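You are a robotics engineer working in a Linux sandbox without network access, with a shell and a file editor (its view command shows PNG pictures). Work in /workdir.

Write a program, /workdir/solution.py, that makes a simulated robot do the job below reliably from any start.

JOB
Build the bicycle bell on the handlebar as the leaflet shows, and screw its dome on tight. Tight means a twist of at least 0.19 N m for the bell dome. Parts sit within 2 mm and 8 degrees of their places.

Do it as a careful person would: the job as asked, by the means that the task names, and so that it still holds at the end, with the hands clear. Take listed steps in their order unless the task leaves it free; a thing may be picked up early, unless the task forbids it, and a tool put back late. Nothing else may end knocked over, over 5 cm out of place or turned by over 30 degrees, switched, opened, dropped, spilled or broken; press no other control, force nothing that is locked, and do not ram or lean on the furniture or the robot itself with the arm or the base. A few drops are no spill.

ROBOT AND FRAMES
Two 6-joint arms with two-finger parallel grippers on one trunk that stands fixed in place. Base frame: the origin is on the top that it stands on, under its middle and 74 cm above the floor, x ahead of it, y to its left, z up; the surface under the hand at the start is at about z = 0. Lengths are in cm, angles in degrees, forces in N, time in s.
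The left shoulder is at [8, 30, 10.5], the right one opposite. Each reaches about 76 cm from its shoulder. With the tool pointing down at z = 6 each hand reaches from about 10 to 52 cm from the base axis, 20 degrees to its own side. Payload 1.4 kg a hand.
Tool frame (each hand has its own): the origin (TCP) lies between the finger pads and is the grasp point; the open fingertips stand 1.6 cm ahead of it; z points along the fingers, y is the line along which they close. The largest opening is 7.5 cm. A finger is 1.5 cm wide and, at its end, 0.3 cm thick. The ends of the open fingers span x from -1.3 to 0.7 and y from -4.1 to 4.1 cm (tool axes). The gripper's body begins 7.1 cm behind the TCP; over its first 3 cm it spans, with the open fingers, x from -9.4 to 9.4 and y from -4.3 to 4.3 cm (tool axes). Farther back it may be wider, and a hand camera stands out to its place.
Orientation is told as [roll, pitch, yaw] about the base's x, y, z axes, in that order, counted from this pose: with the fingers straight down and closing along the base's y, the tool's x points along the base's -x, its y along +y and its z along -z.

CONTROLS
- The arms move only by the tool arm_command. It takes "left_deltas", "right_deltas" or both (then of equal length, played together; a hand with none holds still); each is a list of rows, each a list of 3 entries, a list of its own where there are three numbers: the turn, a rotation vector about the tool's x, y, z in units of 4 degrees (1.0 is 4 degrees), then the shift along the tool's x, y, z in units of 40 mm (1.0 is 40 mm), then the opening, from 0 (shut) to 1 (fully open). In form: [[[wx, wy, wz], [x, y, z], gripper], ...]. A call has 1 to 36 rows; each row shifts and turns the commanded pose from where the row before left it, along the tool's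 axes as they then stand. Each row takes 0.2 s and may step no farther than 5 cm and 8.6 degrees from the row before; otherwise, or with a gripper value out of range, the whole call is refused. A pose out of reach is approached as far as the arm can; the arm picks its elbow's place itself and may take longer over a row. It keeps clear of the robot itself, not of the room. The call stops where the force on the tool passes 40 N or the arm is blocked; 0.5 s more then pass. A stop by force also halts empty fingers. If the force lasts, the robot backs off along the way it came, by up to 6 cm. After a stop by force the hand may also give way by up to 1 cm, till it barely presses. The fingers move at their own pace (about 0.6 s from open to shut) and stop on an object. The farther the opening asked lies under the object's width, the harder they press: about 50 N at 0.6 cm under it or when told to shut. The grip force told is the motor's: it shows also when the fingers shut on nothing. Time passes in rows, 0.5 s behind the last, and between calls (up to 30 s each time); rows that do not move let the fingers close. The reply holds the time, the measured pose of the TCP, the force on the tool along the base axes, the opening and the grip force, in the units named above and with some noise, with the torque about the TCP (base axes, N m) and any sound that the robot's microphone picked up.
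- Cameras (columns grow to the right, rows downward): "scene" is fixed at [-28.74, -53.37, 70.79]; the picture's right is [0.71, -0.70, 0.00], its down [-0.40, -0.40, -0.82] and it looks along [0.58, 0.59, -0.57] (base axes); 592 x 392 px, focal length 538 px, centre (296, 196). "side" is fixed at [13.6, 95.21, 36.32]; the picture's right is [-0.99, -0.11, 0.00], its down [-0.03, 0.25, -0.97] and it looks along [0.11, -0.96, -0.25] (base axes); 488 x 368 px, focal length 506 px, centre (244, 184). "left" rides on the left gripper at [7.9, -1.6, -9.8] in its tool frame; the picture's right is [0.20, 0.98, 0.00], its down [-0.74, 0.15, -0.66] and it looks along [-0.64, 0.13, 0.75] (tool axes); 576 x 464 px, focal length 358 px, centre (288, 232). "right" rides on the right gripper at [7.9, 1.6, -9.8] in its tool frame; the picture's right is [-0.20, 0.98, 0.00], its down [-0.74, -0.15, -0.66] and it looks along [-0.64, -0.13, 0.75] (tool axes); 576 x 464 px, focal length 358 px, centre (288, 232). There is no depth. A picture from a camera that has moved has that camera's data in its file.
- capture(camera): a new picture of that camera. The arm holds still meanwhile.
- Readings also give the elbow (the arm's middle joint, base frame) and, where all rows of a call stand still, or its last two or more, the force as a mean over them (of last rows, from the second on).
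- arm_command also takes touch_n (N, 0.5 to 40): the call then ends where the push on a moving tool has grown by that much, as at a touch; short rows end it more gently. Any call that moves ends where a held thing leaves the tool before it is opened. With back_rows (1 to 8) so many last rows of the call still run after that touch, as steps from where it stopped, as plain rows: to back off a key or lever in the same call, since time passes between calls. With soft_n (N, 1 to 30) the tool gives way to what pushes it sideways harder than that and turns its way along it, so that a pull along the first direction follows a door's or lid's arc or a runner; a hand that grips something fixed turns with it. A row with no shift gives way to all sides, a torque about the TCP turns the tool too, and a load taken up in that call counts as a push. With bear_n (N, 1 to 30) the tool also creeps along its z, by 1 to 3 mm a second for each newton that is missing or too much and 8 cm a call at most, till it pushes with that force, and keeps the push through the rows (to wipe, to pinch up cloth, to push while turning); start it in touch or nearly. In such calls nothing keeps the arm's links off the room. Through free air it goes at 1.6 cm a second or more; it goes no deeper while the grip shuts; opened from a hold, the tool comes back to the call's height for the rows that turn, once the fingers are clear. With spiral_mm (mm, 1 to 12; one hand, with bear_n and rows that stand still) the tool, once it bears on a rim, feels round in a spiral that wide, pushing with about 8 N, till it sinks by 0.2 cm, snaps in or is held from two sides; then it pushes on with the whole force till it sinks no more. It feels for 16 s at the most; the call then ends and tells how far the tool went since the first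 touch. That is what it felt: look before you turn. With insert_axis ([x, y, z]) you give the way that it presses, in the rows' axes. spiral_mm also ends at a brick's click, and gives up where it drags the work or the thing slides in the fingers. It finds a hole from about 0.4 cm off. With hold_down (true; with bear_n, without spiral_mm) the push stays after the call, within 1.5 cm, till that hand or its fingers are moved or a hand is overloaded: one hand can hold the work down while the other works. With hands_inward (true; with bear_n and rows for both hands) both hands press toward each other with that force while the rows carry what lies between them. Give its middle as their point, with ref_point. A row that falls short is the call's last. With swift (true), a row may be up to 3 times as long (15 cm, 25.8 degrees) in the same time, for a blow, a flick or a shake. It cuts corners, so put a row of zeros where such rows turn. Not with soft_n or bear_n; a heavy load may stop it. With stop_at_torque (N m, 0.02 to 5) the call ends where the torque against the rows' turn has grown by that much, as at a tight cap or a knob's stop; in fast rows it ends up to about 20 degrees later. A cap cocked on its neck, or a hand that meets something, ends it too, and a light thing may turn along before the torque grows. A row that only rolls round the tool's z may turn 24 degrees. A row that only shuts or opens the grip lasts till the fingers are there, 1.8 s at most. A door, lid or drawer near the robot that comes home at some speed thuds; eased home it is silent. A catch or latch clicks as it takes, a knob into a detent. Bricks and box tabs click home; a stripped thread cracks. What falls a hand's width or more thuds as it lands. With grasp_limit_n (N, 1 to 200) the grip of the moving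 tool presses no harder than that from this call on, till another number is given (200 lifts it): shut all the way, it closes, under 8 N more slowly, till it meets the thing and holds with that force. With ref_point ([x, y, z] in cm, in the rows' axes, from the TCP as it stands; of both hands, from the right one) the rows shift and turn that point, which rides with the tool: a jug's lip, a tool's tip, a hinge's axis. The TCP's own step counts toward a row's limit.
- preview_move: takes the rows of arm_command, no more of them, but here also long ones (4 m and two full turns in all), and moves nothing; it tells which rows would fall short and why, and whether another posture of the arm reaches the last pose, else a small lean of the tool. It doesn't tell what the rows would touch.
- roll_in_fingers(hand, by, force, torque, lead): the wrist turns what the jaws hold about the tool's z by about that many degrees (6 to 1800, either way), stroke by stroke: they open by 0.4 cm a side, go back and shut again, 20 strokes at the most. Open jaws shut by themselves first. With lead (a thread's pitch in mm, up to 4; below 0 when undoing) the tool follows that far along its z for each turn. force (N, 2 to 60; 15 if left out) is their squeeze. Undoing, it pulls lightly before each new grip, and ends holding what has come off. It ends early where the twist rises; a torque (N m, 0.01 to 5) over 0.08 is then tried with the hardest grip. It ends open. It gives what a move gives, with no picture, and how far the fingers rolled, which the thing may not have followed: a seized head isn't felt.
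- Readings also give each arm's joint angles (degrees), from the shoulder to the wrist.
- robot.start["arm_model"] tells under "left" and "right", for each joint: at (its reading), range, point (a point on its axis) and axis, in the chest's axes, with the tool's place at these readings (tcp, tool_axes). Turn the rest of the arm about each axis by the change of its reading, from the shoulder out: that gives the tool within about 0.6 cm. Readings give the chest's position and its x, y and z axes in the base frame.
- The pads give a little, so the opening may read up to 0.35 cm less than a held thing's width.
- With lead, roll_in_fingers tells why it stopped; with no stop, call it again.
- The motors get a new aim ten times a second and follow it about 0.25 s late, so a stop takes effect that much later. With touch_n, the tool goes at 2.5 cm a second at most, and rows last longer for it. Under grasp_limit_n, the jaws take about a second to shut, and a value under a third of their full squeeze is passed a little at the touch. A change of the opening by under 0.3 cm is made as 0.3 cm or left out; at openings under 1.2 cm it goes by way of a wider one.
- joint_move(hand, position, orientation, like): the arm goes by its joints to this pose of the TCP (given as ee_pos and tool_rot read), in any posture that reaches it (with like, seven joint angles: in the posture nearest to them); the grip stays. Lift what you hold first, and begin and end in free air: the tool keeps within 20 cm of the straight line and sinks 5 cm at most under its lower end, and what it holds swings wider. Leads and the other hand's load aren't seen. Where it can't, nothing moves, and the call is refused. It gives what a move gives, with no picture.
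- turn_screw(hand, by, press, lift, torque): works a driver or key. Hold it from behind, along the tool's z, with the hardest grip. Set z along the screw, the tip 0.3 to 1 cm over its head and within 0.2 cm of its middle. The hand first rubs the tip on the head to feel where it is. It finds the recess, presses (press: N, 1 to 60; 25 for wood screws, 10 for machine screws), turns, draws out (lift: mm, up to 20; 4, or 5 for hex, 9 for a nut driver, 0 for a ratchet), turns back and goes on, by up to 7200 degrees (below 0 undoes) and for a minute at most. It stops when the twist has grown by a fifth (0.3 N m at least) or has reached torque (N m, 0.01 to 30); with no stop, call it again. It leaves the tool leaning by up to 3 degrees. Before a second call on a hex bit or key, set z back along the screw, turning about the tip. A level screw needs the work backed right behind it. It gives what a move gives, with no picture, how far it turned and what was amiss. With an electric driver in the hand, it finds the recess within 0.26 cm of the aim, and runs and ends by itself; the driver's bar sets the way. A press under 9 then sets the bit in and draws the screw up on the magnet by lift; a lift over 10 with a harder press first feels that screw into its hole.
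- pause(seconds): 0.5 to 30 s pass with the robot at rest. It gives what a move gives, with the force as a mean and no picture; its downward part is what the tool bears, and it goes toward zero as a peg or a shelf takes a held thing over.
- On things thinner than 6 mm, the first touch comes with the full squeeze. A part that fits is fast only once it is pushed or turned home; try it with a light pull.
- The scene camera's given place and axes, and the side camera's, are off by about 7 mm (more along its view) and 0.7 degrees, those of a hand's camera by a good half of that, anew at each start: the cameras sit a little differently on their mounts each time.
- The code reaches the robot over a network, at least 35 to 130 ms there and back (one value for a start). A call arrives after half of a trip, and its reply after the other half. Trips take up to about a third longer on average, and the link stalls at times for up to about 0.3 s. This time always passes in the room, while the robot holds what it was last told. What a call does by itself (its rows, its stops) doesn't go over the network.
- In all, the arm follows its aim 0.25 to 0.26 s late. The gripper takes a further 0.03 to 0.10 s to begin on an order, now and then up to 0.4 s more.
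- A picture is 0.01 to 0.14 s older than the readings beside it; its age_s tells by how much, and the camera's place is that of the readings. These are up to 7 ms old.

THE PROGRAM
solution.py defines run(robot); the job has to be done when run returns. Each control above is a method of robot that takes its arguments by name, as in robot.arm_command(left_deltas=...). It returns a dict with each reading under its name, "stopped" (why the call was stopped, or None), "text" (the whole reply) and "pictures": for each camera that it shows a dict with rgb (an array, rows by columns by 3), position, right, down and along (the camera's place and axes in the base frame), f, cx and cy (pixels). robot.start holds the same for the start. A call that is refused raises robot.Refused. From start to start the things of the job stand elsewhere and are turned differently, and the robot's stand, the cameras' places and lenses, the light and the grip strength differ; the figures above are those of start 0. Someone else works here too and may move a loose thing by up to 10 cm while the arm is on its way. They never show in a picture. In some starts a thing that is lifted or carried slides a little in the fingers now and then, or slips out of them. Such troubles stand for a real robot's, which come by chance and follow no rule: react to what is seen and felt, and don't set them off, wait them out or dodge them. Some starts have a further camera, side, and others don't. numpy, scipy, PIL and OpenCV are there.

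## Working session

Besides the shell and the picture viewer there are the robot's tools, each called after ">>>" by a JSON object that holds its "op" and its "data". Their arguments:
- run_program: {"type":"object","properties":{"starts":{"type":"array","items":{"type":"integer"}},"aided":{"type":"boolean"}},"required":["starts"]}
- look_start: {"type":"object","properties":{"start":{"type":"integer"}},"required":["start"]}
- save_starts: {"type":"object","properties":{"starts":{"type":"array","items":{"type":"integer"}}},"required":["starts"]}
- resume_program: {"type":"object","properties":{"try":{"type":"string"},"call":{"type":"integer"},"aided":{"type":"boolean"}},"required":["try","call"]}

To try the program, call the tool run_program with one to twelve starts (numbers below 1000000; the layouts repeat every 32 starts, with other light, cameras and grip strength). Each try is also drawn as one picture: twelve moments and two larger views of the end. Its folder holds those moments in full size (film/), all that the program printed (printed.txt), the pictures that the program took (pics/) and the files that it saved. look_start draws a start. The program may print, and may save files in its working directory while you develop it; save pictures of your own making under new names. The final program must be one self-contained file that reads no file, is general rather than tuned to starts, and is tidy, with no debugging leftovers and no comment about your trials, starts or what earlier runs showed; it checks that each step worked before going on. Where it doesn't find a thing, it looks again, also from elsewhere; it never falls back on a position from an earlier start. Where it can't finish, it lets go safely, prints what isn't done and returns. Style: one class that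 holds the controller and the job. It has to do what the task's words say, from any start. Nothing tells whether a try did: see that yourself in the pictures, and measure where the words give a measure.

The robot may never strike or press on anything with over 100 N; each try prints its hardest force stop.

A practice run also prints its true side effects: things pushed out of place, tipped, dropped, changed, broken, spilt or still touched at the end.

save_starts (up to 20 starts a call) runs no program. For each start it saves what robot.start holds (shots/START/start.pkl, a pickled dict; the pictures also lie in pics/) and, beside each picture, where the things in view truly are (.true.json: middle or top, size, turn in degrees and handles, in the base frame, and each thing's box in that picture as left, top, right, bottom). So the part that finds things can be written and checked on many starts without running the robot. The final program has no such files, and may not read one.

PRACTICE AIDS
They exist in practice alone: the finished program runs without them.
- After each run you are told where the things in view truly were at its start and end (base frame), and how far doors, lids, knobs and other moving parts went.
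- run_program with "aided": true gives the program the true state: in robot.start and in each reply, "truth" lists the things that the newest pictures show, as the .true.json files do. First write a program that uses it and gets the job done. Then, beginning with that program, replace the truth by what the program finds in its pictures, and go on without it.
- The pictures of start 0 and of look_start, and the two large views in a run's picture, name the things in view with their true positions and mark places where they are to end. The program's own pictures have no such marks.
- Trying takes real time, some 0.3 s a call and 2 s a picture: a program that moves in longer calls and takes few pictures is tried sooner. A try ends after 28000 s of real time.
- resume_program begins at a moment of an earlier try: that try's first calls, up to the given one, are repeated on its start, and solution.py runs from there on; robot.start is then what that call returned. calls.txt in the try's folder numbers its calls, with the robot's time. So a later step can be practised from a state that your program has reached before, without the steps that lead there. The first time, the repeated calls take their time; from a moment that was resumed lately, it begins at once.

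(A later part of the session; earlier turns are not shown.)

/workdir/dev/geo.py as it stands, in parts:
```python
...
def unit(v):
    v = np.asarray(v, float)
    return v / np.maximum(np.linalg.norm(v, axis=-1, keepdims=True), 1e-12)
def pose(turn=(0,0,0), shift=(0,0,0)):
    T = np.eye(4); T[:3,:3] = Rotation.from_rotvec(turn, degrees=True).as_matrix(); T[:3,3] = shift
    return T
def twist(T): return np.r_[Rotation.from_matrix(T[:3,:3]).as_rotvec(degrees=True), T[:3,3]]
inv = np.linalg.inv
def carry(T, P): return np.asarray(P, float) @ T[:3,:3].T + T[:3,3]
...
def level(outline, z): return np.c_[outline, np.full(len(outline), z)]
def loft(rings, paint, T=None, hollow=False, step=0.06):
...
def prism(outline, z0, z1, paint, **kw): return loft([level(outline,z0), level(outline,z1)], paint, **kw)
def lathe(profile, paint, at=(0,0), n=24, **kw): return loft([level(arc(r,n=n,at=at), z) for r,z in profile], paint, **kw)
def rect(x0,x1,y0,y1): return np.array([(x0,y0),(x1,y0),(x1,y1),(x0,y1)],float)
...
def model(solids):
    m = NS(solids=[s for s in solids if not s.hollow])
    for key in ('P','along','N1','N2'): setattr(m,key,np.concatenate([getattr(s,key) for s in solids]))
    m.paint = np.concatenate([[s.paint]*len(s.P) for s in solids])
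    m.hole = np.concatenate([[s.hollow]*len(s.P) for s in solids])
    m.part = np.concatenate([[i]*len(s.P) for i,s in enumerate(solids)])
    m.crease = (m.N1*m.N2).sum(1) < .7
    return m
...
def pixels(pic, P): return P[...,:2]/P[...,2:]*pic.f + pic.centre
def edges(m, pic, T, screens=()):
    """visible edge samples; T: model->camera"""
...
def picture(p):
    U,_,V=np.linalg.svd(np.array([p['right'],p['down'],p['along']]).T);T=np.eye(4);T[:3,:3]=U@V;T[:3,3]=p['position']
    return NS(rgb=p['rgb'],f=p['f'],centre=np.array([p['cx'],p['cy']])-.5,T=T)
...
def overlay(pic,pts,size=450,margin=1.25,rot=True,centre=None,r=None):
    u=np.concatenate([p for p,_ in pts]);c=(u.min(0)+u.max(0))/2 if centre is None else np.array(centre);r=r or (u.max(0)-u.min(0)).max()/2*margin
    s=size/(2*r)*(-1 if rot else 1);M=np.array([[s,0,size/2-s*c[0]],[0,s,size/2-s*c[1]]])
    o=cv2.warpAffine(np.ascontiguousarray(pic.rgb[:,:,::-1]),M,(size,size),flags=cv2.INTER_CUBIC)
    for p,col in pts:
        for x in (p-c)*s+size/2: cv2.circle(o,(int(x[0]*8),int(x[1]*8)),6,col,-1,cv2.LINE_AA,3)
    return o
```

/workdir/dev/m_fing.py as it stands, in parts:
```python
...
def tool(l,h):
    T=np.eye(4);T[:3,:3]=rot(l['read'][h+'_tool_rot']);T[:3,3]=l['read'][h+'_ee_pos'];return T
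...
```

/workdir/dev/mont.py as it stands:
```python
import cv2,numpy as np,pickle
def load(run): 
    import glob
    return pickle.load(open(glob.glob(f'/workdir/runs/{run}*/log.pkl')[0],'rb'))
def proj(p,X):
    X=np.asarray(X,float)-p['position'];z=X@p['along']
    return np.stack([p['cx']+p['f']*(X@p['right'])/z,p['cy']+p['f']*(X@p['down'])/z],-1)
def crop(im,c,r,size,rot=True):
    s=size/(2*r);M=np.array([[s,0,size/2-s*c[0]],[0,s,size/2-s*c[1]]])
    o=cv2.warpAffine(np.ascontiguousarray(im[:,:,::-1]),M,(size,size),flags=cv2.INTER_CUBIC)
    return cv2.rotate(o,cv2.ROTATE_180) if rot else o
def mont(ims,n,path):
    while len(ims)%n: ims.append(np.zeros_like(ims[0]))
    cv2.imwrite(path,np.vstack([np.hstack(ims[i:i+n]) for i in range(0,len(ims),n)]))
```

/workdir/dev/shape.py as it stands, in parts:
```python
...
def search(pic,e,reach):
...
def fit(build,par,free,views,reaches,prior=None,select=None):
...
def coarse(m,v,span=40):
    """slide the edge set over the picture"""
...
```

View /workdir/v/a.png

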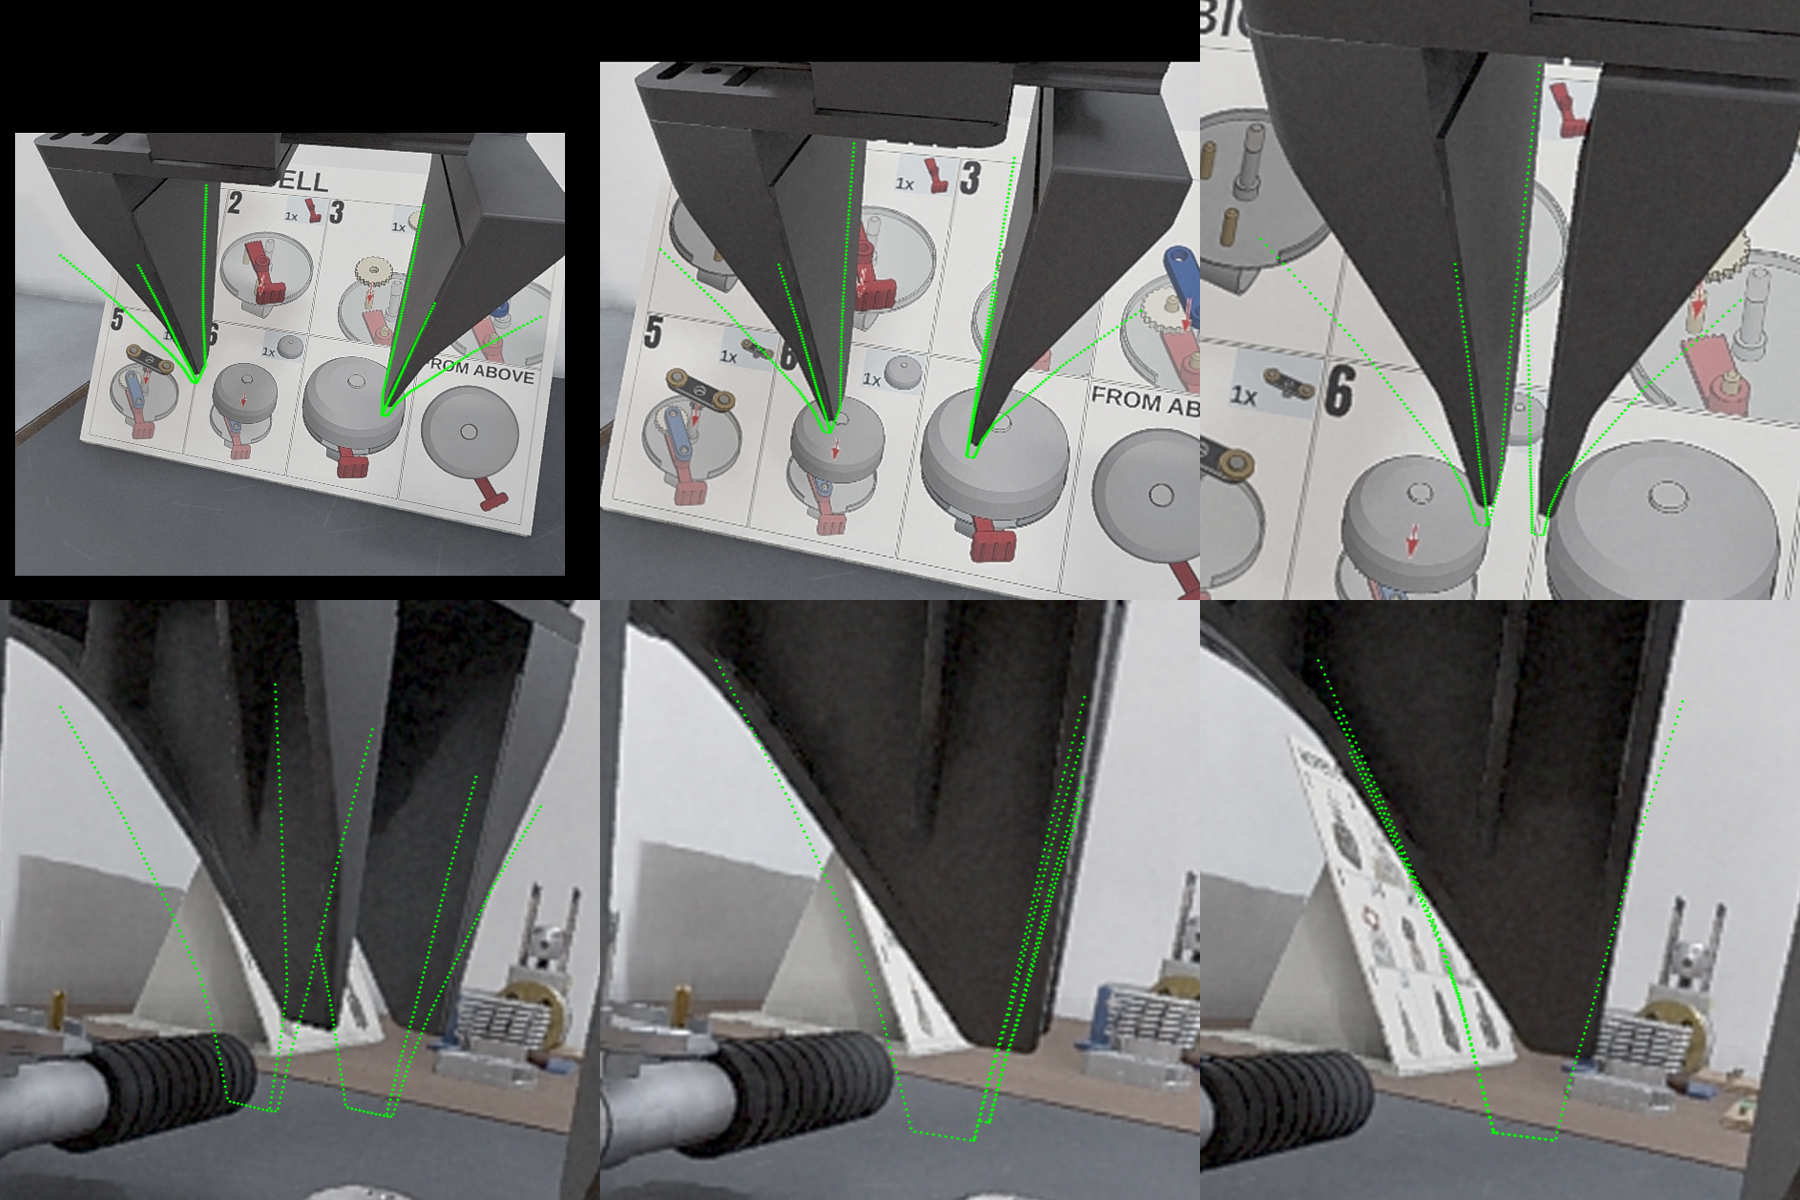

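View /workdir/v/b.png

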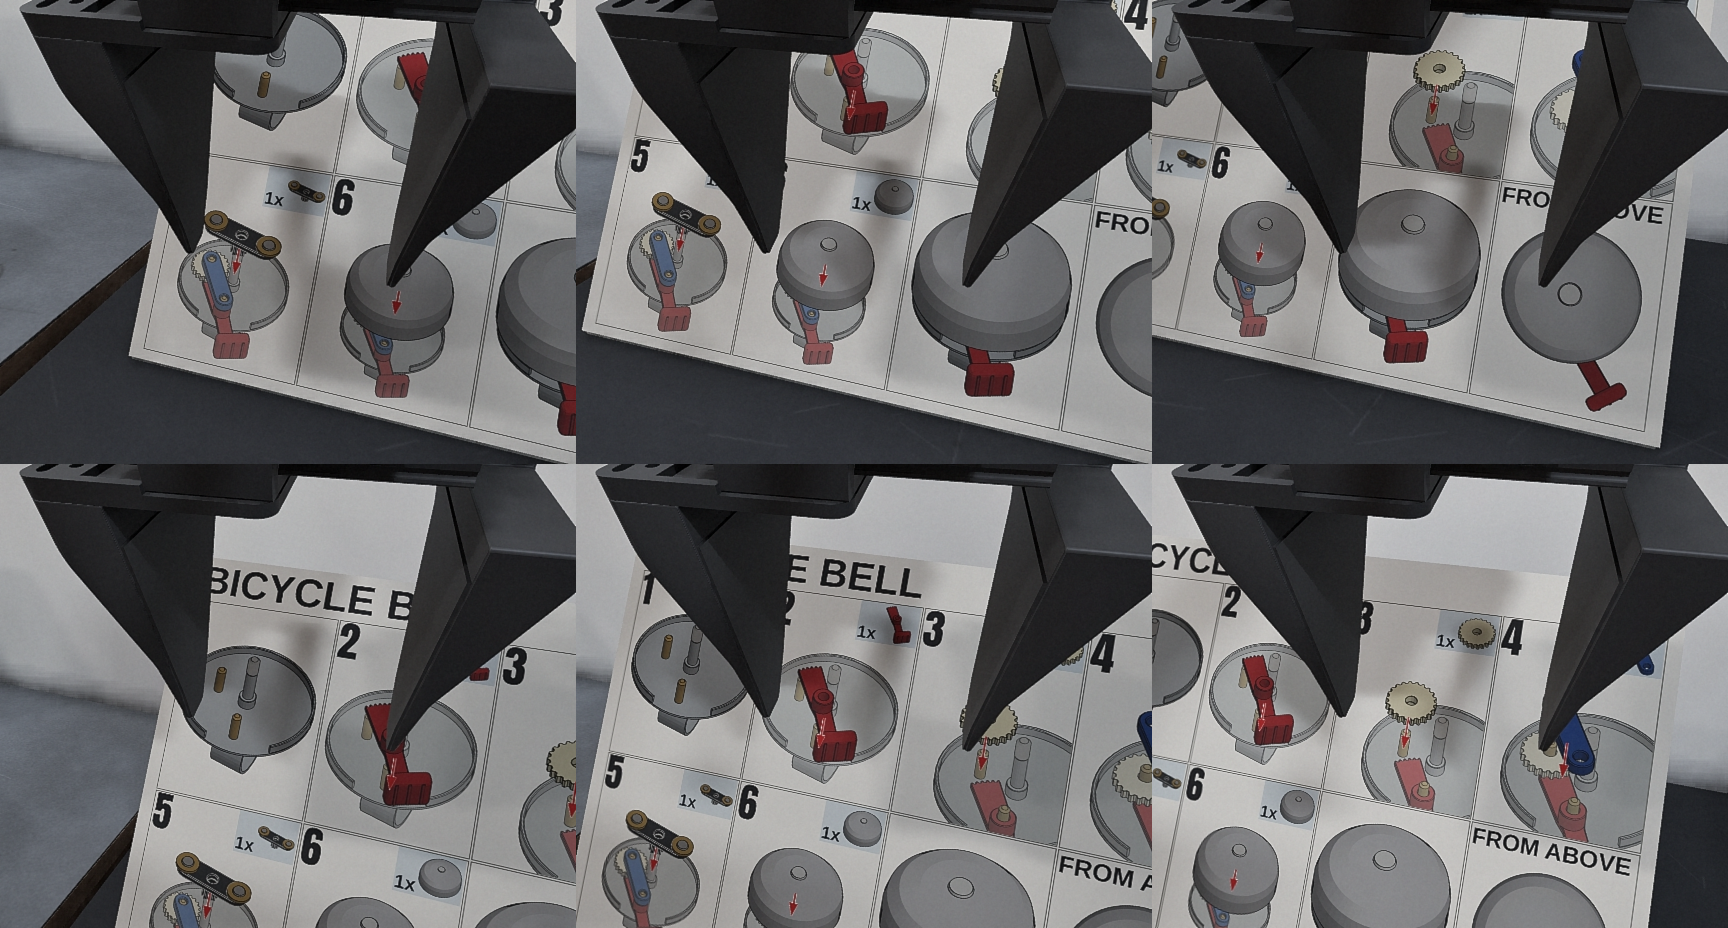

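```bash
cd /workdir/dev; cat > m_fing2.py <<'E'
from shape import *
from shape import search
from m_fing import tool
import shape
ZS=[1.6,1.0,0.2,-.6,-1.6,-2.9,-4.2]
def finger(p,w):
    S=[]
    for sg in(1,-1):
        rings=[]
        for i,z in enumerate(ZS):
            a,b,t=p[f'a{i}'],p['b']+p['bs']*(1.6-z),p[f't{i}'];s=p['s']
            r=np.array([(a,0),(b,0),(b,t),(a,s)])+[0,w/2+p['gap']]
            if sg<0: r=(r*[1,-1])[::-1]
            rings.append(level(r,z))
        for i in range(len(ZS)-1):
            s=loft([rings[i+1],rings[i]],'finger',step=.08)
            keep=(np.abs(s.along[:,2])>.3)|(s.P[:,2]>1.59)
            for key in('P','along','N1','N2'): setattr(s,key,getattr(s,key)[keep])
            S.append(s)
    return model(S)
par=dict(b=.5,bs=.1,s=.2,gap=0)
for i,(a,t) in enumerate([(-.4,.2),(-.7,.25),(-1.1,.3),(-1.5,.38),(-2.0,.8),(-2.8,1.3),(-3.7,1.8)]): par.update({f'a{i}':a,f't{i}':t})
L=load('007');groups=[]
def bright(pic): pic.rgb=(255*(pic.rgb/255.)**.6).astype(np.uint8);return pic
g=NS(views=[(bright(picture(L[i]['pic'])),L[i]['read']['left_gripper_width']) for i in range(8)],own=1);g.T=inv(picture(L[0]['pic']).T)@tool(L[0],'left');g.T0=g.T.copy();NOM=g.T0;groups.append(g)
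for i in(12,13,14,21):
    pic=bright(picture(L[i]['pic']));v=NS(pic=pic,T=inv(pic.T)@tool(L[i],'right'));w=L[i]['read']['right_gripper_width'];coarse(finger(par,w),v,50)
    groups.append(NS(views=[(pic,w)],T=v.T,own=0,T0=v.T.copy()))
free=[k for k in par if k not in('gap',)]
for it,reach in enumerate([10,10,10,8,8,8,6,6,5,4,4,3,3,2,2,2]):
    n=len(free)+6*len(groups);H=np.eye(n)*1e-2;gr=np.zeros(n);H[:len(free),:len(free)]+=np.eye(len(free))*(300 if it>1 else 1e8);tot=[]
    for gi,g in enumerate(groups):
      ix=np.r_[:len(free),len(free)+6*gi:len(free)+6*gi+6]
      for pic,w in g.views:
        counts=[];geo.FREEZE=lambda c:(counts.append(c),c)[1]
        m=finger(par,w);dP=[]
        for k in free:
            itr=iter(counts);geo.FREEZE=lambda c:next(itr)
            dP.append((finger({**par,k:par[k]+1e-3},w).P-m.P)/1e-3)
        geo.FREEZE=None
        e=edges(m,pic,g.T);d,wt=search(pic,e,reach);wt=wt/(1+(d/(reach*.3))**2)*e.weight*e.outline
        P=carry(g.T,m.P[e.k]);G=np.c_[e.n,-(e.n*P[:,:2]).sum(1)/P[:,2]]*pic.f/P[:,2:]@g.T[:3,:3]
        J=np.c_[np.array([(G*x[e.k]).sum(1) for x in dP]).T,np.radians(np.cross(m.P[e.k],G)),G]
        H[np.ix_(ix,ix)]+=J.T@(J*wt[:,None]);gr[ix]+=J.T@(wt*d);tot.append(np.sqrt((wt*d*d).sum()/wt.sum()))
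      pw=np.array([1e3]*3+[3e3,0,3e3]) if g.own else np.array([3]*3+[0]*3)
      H[ix[-6:],ix[-6:]]+=pw;gr[ix[-6:]]-=pw*twist(inv(g.T0)@g.T)
    x=np.linalg.solve(H,gr)
    for i,k in enumerate(free): par[k]+=x[i]
    for gi,g in enumerate(groups): y=x[len(free)+6*gi:][:6];g.T=g.T@pose(y[:3],y[3:])
print(np.round(tot,2),{k:round(float(v),3) for k,v in par.items()})
for g in groups: print(np.round(twist(inv(g.T0)@g.T),2))
ims=[]
for gi,vi in((0,0),(0,4),(1,0),(2,0),(3,0),(4,0)):
    pic,w=groups[gi].views[vi];ims.append(overlay(pic,[(edges(finger(par,w),pic,groups[gi].T).u,(0,255,0))],500,1.1))
mont(ims,3,'/workdir/v/a.png')
E
python3 m_fing2.py
```

```text
[0.35 0.35 0.36 0.34 0.46 0.56 0.38 0.37 0.49 0.27 0.68 0.45] {'b': 0.108, 'bs': 0.023, 's': 0.351, 'gap': 0.0, 'a0': -0.807, 't0': 0.286, 'a1': -1.374, 't1': 0.391, 'a2': -2.112, 't2': 0.526, 'a3': -2.652, 't3': 0.643, 'a4': -3.351, 't4': 0.909, 'a5': -4.238, 't5': 1.454, 'a6': -4.955, 't6': 1.975}
[ 0.04  0.   -0.04 -0.01 -0.02 -0.09]
[ 1.17  0.22  0.98  0.37 -0.3  -0.11]
[ 0.03 -0.48 -1.08  0.79  6.63 -0.25]
[-1.000e-02  4.600e-01  2.100e-01  6.830e+00 -2.088e+01  4.100e-01]
[ 0.000e+00 -4.600e-01 -3.000e-02  1.130e+00 -3.609e+01 -7.300e-01]
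```

View /workdir/v/a.png

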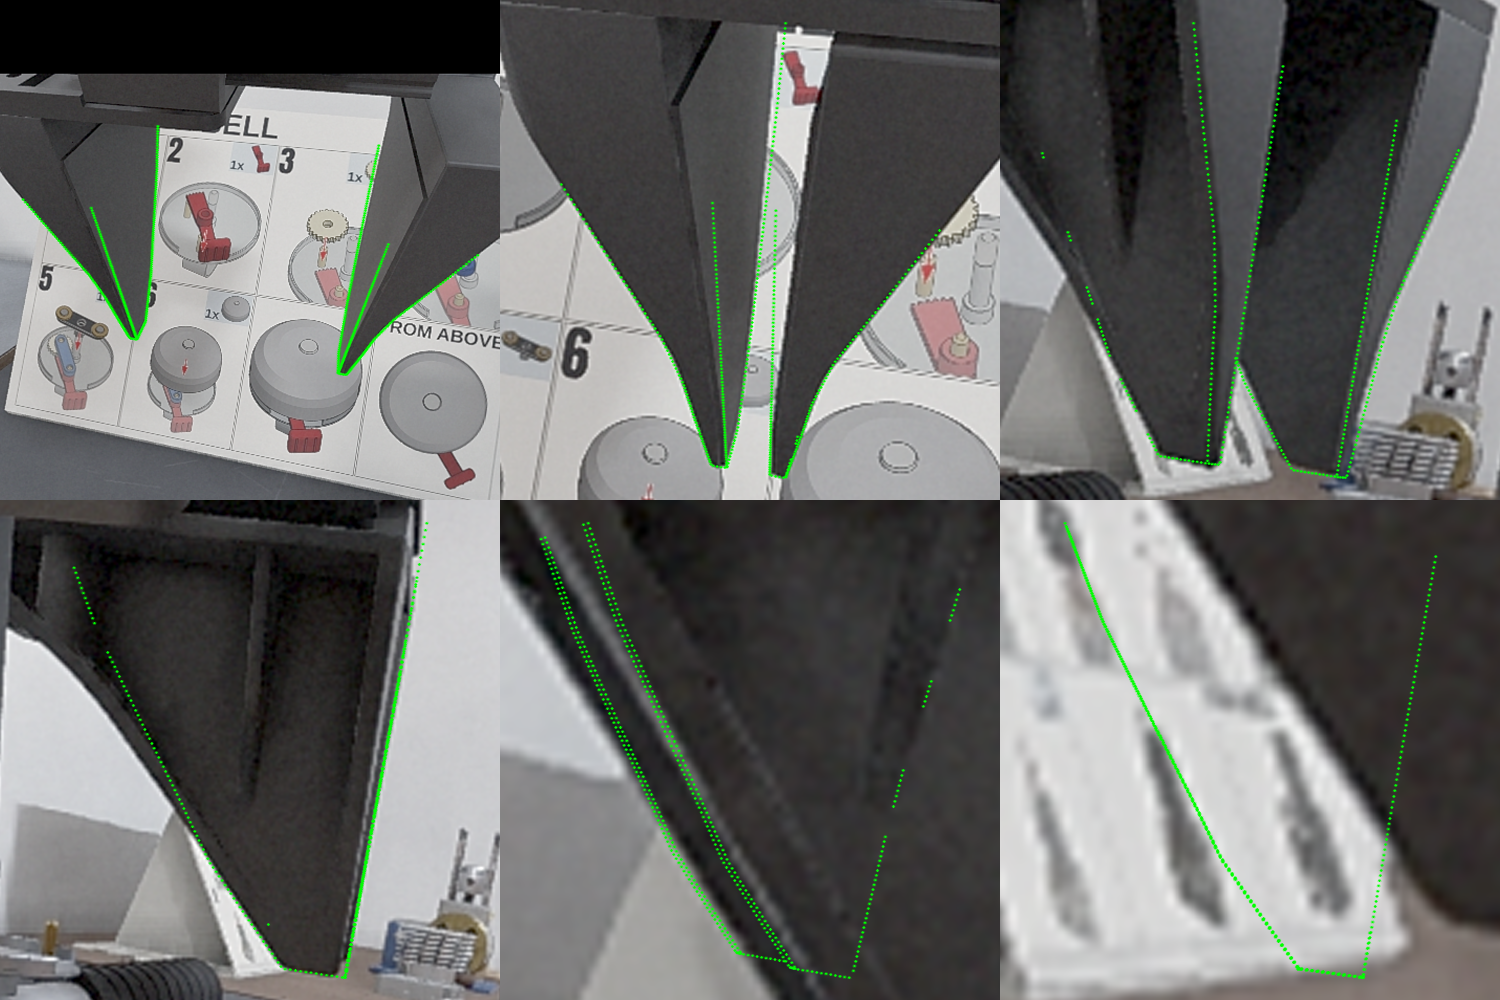

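```bash
cd /workdir/dev; python3 - <<'E'
s=open('m_fing2.py').read()
s=s.replace("r=np.array([(a,0),(b,0),(b,t),(a,s)])+[0,w/2+p['gap']]","r=np.array([(a,p['gx']*a),(b,p['gx']*b),(b,t),(a,s+p['gx']*a)])+[0,w/2+p['gap']+p['gz']*(1.6-z)]")
s=s.replace("par=dict(b=.5,bs=.1,s=.2,gap=0)","par=dict(b=.3,bs=.07,s=.2,gap=0,gz=.04,gx=0.)")
s=s.replace("[(-.4,.2),(-.7,.25),(-1.1,.3),(-1.5,.38),(-2.0,.8),(-2.8,1.3),(-3.7,1.8)]","[(-.6,.25),(-1.1,.33),(-1.7,.43),(-2.3,.52),(-3.0,.75),(-4,1.25),(-5,1.7)]")
s=s.replace("np.array([3]*3+[0]*3)","np.array([3]*3+[10,100,10])").replace("for i in(12,13,14,21)","for i in(12,13,21)")
s=s.replace("pw=np.array([1e3]*3+[3e3,0,3e3]) if g.own","pw=np.array([30]*3+[100,100,100]) if g.own")
s=s.replace("free=[k for k in par if k not in('gap',)]","""free=[k for k in par]
for i in range(1,32):
    st=pickle.load(open(f'/workdir/shots/{i}/start.pkl','rb'))
    pic=bright(picture(st['pictures']['left']))
    if np.median(pic.rgb[150:260,150:420])<140: continue
    v=NS(pic=pic,T=NOM.copy());coarse(finger(par,7.49),v,14);groups.append(NS(views=[(pic,7.49)],T=v.T,T0=NOM,own=1))
print(len(groups))""")
s=s.replace("[10,10,10,8,8,8,6,6,5,4,4,3,3,2,2,2]","[8,8,8,6,6,5,4,4,3,3,2,2,2]")
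open('m_fing2.py','w').write(s)
E
python3 m_fing2.py
```

```text
8
[0.25 0.34 0.35 0.31 0.39 0.55 0.28 0.26 0.39 0.28 0.42 0.26 0.31 0.31
 0.29] {'b': 0.564, 'bs': 0.013, 's': 0.49, 'gap': -0.012, 'gz': 0.047, 'gx': 0.007, 'a0': -0.441, 't0': 0.294, 'a1': -1.089, 't1': 0.371, 'a2': -1.874, 't2': 0.476, 'a3': -2.554, 't3': 0.557, 'a4': -3.388, 't4': 0.806, 'a5': -4.427, 't5': 1.296, 'a6': -5.409, 't6': 1.765}
[ 0.02  0.02 -0.15 -0.43 -0.02 -0.16]
[ 0.99 -0.89  1.98 -0.03  0.13 -0.13]
[ 0.01 -1.02 -1.09 -0.05  0.   -0.11]
[ 0.24 -0.93  0.59 -0.14 -0.04 -0.28]
[-0.06  0.2  -0.05  0.04 -0.02 -0.06]
[ 0.35 -0.06 -0.07  0.35 -0.31 -0.67]
[ 0.01 -0.12 -0.18 -0.48  0.01 -0.06]
[ 0.11  0.27  0.08  0.3  -0.4  -0.36]
```

View /workdir/v/a.png

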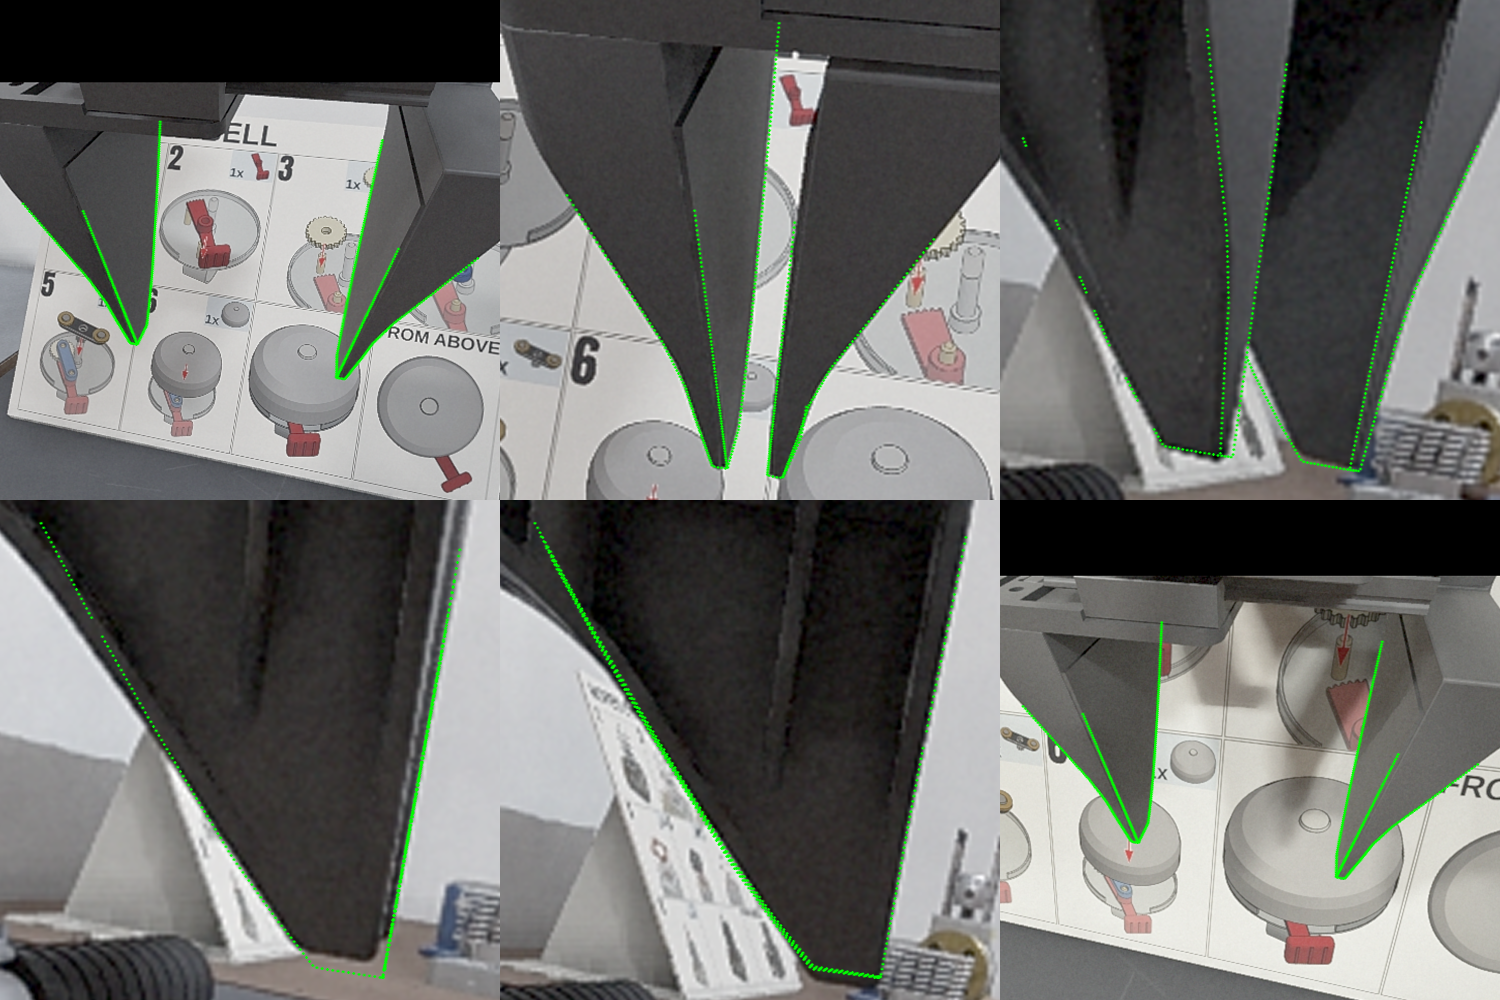

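```bash
cd /workdir/dev; cat > m_scene.py <<'E'
from shape import *
import m_base
def fingers(w):
    S=[];Z=[(1.6,-.44,.29),(-.6,-2.55,.56),(-1.6,-3.39,.81),(-4.2,-5.41,1.77),(-5.8,-6.5,2.2),(-7.1,-9,2.4)]
    for sg in(1,-1):
        rings=[]
        for z,a,t in Z:
            r=np.array([(a,0),(.564+.013*(1.6-z),0),(.564+.013*(1.6-z),t),(a,.4)])+[0,w/2-.01+.047*(1.6-z)]
            rings.append(level(r if sg>0 else (r*[1,-1])[::-1],z))
        S+=[loft([rings[i+1],rings[i]],'finger',step=.3) for i in range(len(Z)-1)]
    return model(S)
def box(x,y,z0,z1,c,paint,T=None):
    def o(x,y): return np.array([(x,-y+c),(x,y-c),(x-c,y),(-x+c,y),(-x,y-c),(-x,-y+c),(-x+c,-y),(x-c,-y)])
    return loft([level(o(x,y),z0),level(o(x,y),z1-c),level(o(x-c*.99,y-c*.99),z1)],paint,T,step=.15)
def build(p):
    s=p['s'];m=m_base.build({k:(v if k in('a0','a1') else v*s) for k,v in p.items()})
    S=[]
    Tb=pose([0,0,p['yaw']])@pose(shift=[p['bx'],p['by'],0])
    S.append(prism(rect(-p['px'],p['px'],-p['py'],p['py']),p['z0'],p['z1'],'blue',T=Tb,step=.15))
    S.append(prism(rect(-p['cx'],p['cx'],-p['cy'],p['cy']),p['z1'],p['z2'],'blue',T=Tb,step=.15))
    for a in(-1,1):
        for b in(-1,1): S.append(lathe([(p['sr'],p['z1']),(p['sr'],p['z1']+.02)],'screw',(a*p['sx'],b*p['sy']),T=Tb))
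        S.append(lathe([(p['tr'],p['z2']),(p['tr'],p['z2']+.02)],'screw',(a*p['tx'],0),T=Tb))
    Th=Tb@pose([-90,0,0],[0,0,p['hz']])
    S.append(lathe([(p['hr'],-12.6),(p['hr'],p['he'])],'steel',T=Th,step=.15,n=40))
    S.append(lathe([(1.55,-23.5),(1.55,-12.6)],'grip',T=Th,step=3))
    Tw=pose([0,0,p['wa']],[p['wx'],p['wy'],0])
    S.append(prism(rect(-6.2,6.2,-7.5,7.5),p['z0'],p['z0']+1.2,'wood',T=Tw,step=.15))
    m2=model(S);m2.part+=100
    return NS(solids=m.solids+m2.solids,**{k:np.concatenate([getattr(m,k),getattr(m2,k)]) for k in('P','along','N1','N2','paint','hole','part','crease')})
def select(m,e):
    P=m.P[e.k];a=np.degrees(np.arctan2(P[:,1],P[:,0]));a=np.where(a<-150,a+360,a);pt=m.part[e.k]
    return np.where((pt==0)&(P[:,2]>-.01)&(a>-132)&(a<170),0,1)*np.where((pt>56)&(pt<100),2,1)*(m.paint[e.k]!='grip')*np.where((m.paint[e.k]=='blue')|(m.paint[e.k]=='wood'),e.outline*.5*(P[:,2]>-7),1)
if __name__=='__main__':
    L=load('005');par,Ts=pickle.load(open('base2.pkl','rb'))
    par.update(a0=-132,a1=170,H=2.63,c=.08,s=1.02,yaw=-.9,bx=0,by=8.55,px=3,py=5,z0=-7.6,z1=-7.0,cx=1.6,cy=1.8,z2=-.1,sr=.4,sx=2.25,sy=4.2,tr=.33,tx=1.15,hz=-1.6,hr=1.1,he=3.5,wa=-3.9,wx=-9.2,wy=16.7)
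    F=fingers(7.6);views=[]
    from m_fing import tool
    for l,T in zip(L,Ts):
        pic=picture(l['pic']);T=T.copy();T[:3,3]*=1.02;views.append(NS(pic=pic,T=T,screens=[(F,inv(pic.T)@tool(l,'right'))]))
    g=['yaw','by','px','py','z1','cx','cy','z2','sx','sy','tx','hz','wa','wx','wy','z0']
    fit(build,par,g,views,[8,8,8,6,6,5,4],select=select)
    m=fit(build,par,g+['s','sr','tr','hr','he','a0','a1','w','h','pr','ph','lx','ly','gy','cr','ch','r','H','t'],views,[4,3,3,3,2,2,2,1.5,1.5],select=select)
    pickle.dump((par,[v.T for v in views]),open('scene.pkl','wb'))
    mont([overlay(v.pic,[(v.e.u[v.w>0],(0,255,0))],600,centre=(288,260),r=240) for v in [views[i] for i in(5,8,11,14,15,18)]],3,'/workdir/v/a.png')
E
time python3 m_scene.py
```

```text
rms [0.67 0.62 0.68 0.65 0.72 0.68 0.66 0.76 0.64 0.61 0.69 0.59 0.63 0.65
 0.57 0.63 0.69 0.57 0.64 0.72]
{'yaw': -0.748, 'by': 8.589, 'px': 3.191, 'py': 4.959, 'z1': -6.707, 'cx': 1.615, 'cy': 2.038, 'z2': -0.371, 'sx': 2.246, 'sy': 4.129, 'tx': 1.294, 'hz': -2.171, 'wa': -3.592, 'wx': -9.181, 'wy': 17.012, 'z0': -7.561}
rms [0.32 0.29 0.3  0.32 0.31 0.33 0.35 0.31 0.28 0.3  0.31 0.3  0.33 0.29
 0.3  0.32 0.32 0.3  0.34 0.32]
{'yaw': -0.864, 'by': 8.545, 'px': 3.181, 'py': 4.891, 'z1': -6.478, 'cx': 1.65, 'cy': 2.052, 'z2': -0.374, 'sx': 2.273, 'sy': 4.109, 'tx': 1.341, 'hz': -2.183, 'wa': -3.506, 'wx': -9.184, 'wy': 17.154, 'z0': -7.393, 's': 1.028, 'sr': 0.418, 'tr': 0.268, 'hr': 1.104, 'he': 3.778, 'a0': -132.889, 'a1': 167.244, 'w': 0.114, 'h': 0.331, 'pr': 0.175, 'ph': 1.199, 'lx': -1.83, 'ly': -0.361, 'gy': 1.306, 'cr': 0.344, 'ch': 0.386, 'r': 0.224, 'H': 2.619, 't': 0.04}
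real	0m22.370s
user	0m39.151s
sys	0m0.186s
```

View /workdir/v/a.png

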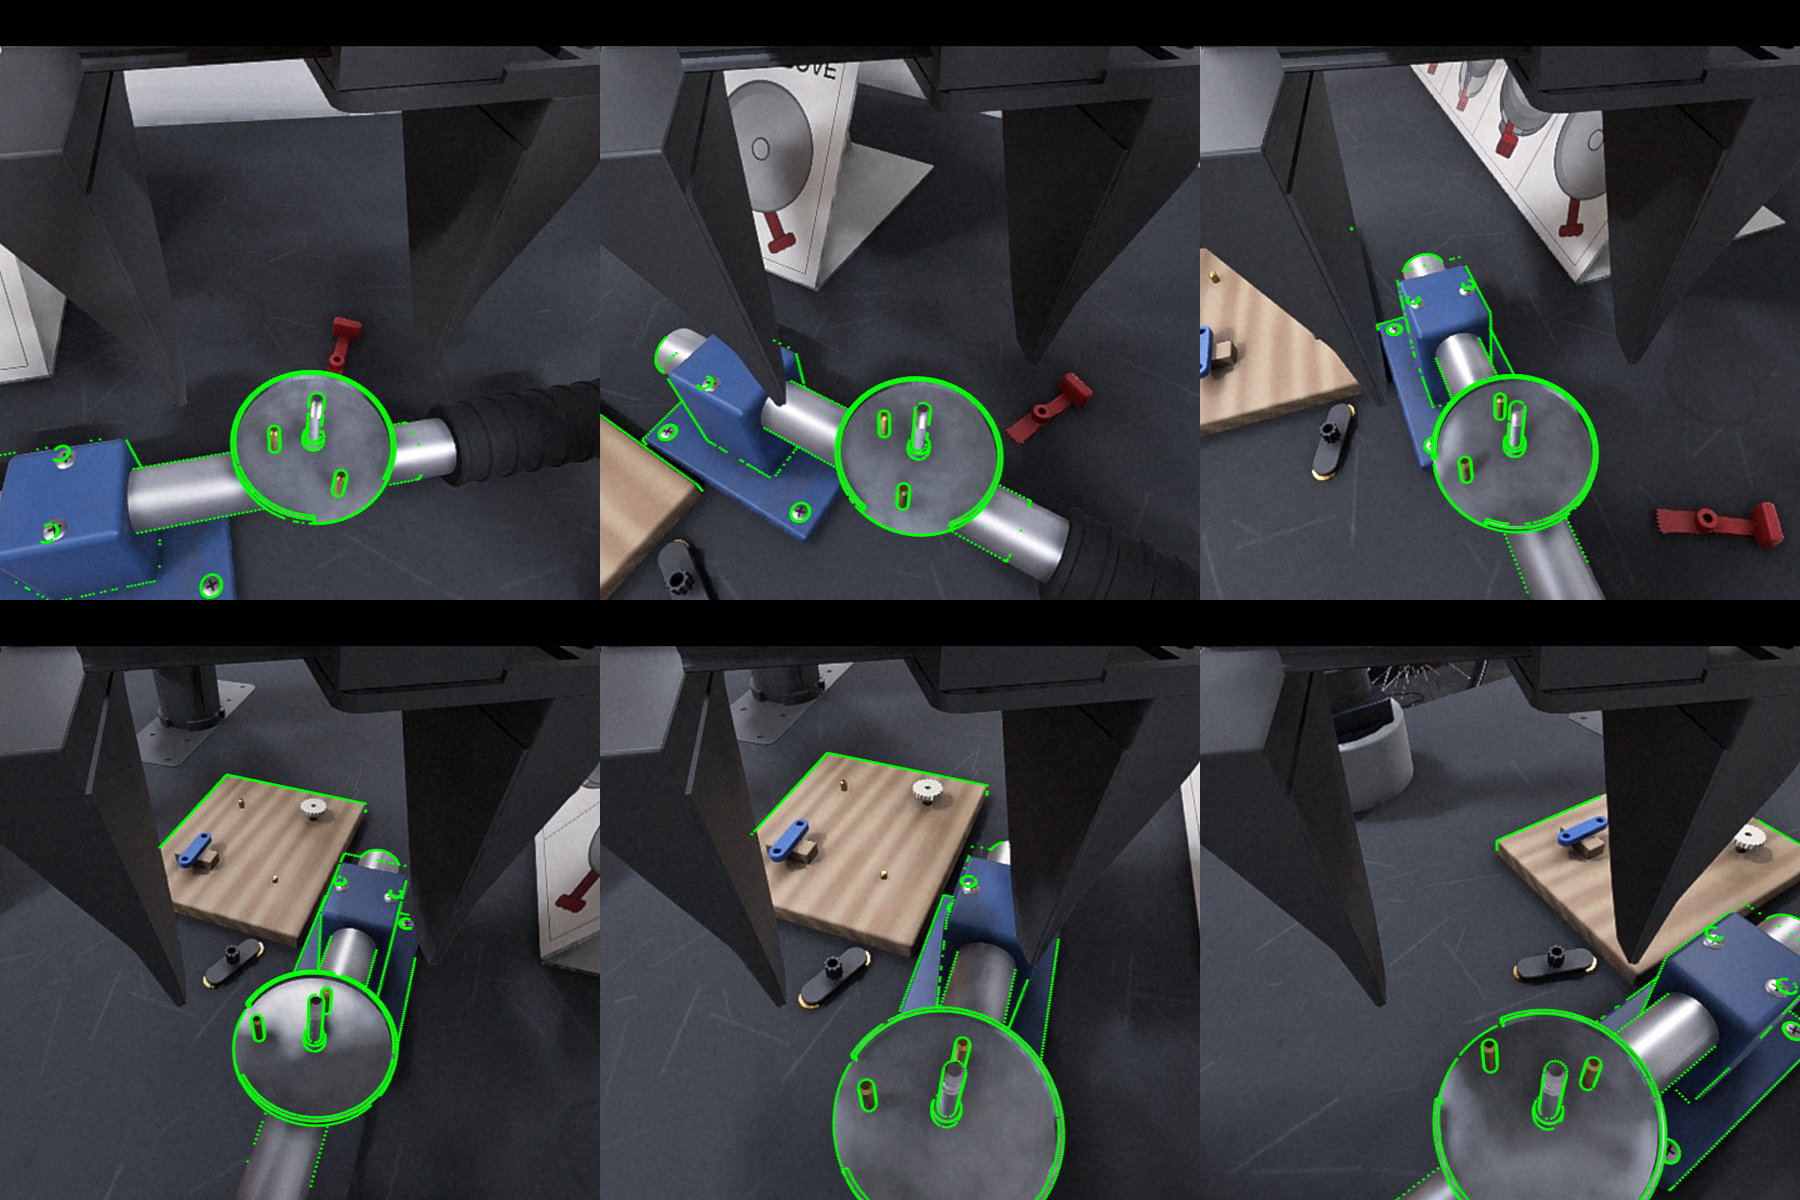

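```bash
cd /workdir/dev; cat > m_scene2.py <<'E'
from m_scene import *
from m_fing import tool
L=load('005');par,Ts=pickle.load(open('scene.pkl','rb'))
F=fingers(7.6);views=[]
for l,T in zip(L,Ts):
    pic=picture(l['pic']);views.append(NS(pic=pic,T=T,screens=[(F,inv(pic.T)@tool(l,'right'))]))
def tri(X0):
    for rad in(14,6):
        A=np.zeros((3,3));b=np.zeros(3);n=0
        for v in views:
            u=pixels(v.pic,carry(v.T,X0));r=v.pic.rgb.astype(float)
            msk=(r[...,0]>.75*r[...,2])&(r[...,0]>70);msk=cv2.morphologyEx(msk.astype(np.uint8),cv2.MORPH_CLOSE,np.ones((5,5)))
            k,lab,st,c=cv2.connectedComponentsWithStats(msk);ok=(st[:,4]>40)&(st[:,4]<700)&(np.linalg.norm(c-u,axis=1)<rad)
            if ok.sum()!=1: continue
            C=inv(v.T);d=unit(C[:3,:3]@np.r_[(c[ok][0]-v.pic.centre)/v.pic.f,1]);Q=np.eye(3)-np.outer(d,d);A+=Q;b+=Q@C[:3,3];n+=1
        X0=np.linalg.solve(A,b)
    print(n,X0.round(2))
for X in([1.3,8.5,-.6],[-1.1,8.5,-.6],[-2.1,12.7,-6.6],[-2.2,4.5,-6.6],[2.4,12.6,-6.6]): tri(np.array(X))
def select(m,e):
    P=m.P[e.k];a=np.degrees(np.arctan2(P[:,1],P[:,0]));a=np.where(a<-150,a+360,a);pt=m.part[e.k]
    return np.where((pt==0)&(P[:,2]>-.01)&(a>-132)&(a<170),0,1)*np.where((pt>56)&(pt<100),2,1)*(m.paint[e.k]!='grip')*np.where((m.paint[e.k]=='blue'),e.outline*.2*(P[:,2]>-6),1)*np.where(m.paint[e.k]=='wood',P[:,2]>-6.4,1)
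par.update(z2=-.6,cx=1.7,cy=1.8,tx=1.2,tr=.33,px=3,py=5,z1=-6.6,t=.1,sr=.4)
g=['yaw','by','z1','cx','cy','z2','sx','sy','tx','hz','wa','wx','wy','z0','s']
m=fit(build,par,g+['sr','tr','hr','he','a0','a1','w','h','pr','ph','lx','ly','gy','cr','ch','r','H'],views,[4,4,3,3,3,3,3,2,2,2,2,2,2,1.5,1.5],select=select)
pickle.dump((par,[v.T for v in views]),open('scene2.pkl','wb'))
mont([overlay(v.pic,[(v.e.u[v.w>0],(0,255,0))],500,centre=(288,260),r=240) for v in [views[i] for i in(8,14,18)]],3,'/workdir/v/a.png')
E
time python3 m_scene2.py
```

```text
14 [ 1.3   8.4  -0.56]
10 [-1.08  8.47 -0.59]
6 [-2.11 12.65 -6.44]
5 [-2.28  4.44 -6.38]
5 [ 2.45 12.64 -6.49]
rms [0.31 0.29 0.3  0.32 0.29 0.3  0.33 0.31 0.28 0.3  0.3  0.29 0.3  0.28
 0.3  0.31 0.31 0.29 0.31 0.29]
{'yaw': -0.962, 'by': 8.55, 'z1': -6.453, 'cx': 1.743, 'cy': 1.83, 'z2': -0.625, 'sx': 2.328, 'sy': 4.126, 'tx': 1.206, 'hz': -2.232, 'wa': -3.605, 'wx': -9.23, 'wy': 17.144, 'z0': -7.312, 's': 1.043, 'sr': 0.421, 'tr': 0.349, 'hr': 1.12, 'he': 3.923, 'a0': -133.015, 'a1': 167.024, 'w': 0.113, 'h': 0.319, 'pr': 0.177, 'ph': 1.182, 'lx': -1.833, 'ly': -0.357, 'gy': 1.307, 'cr': 0.348, 'ch': 0.389, 'r': 0.224, 'H': 2.598}
real	0m20.964s
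user	0m35.679s
sys	0m0.152s
```

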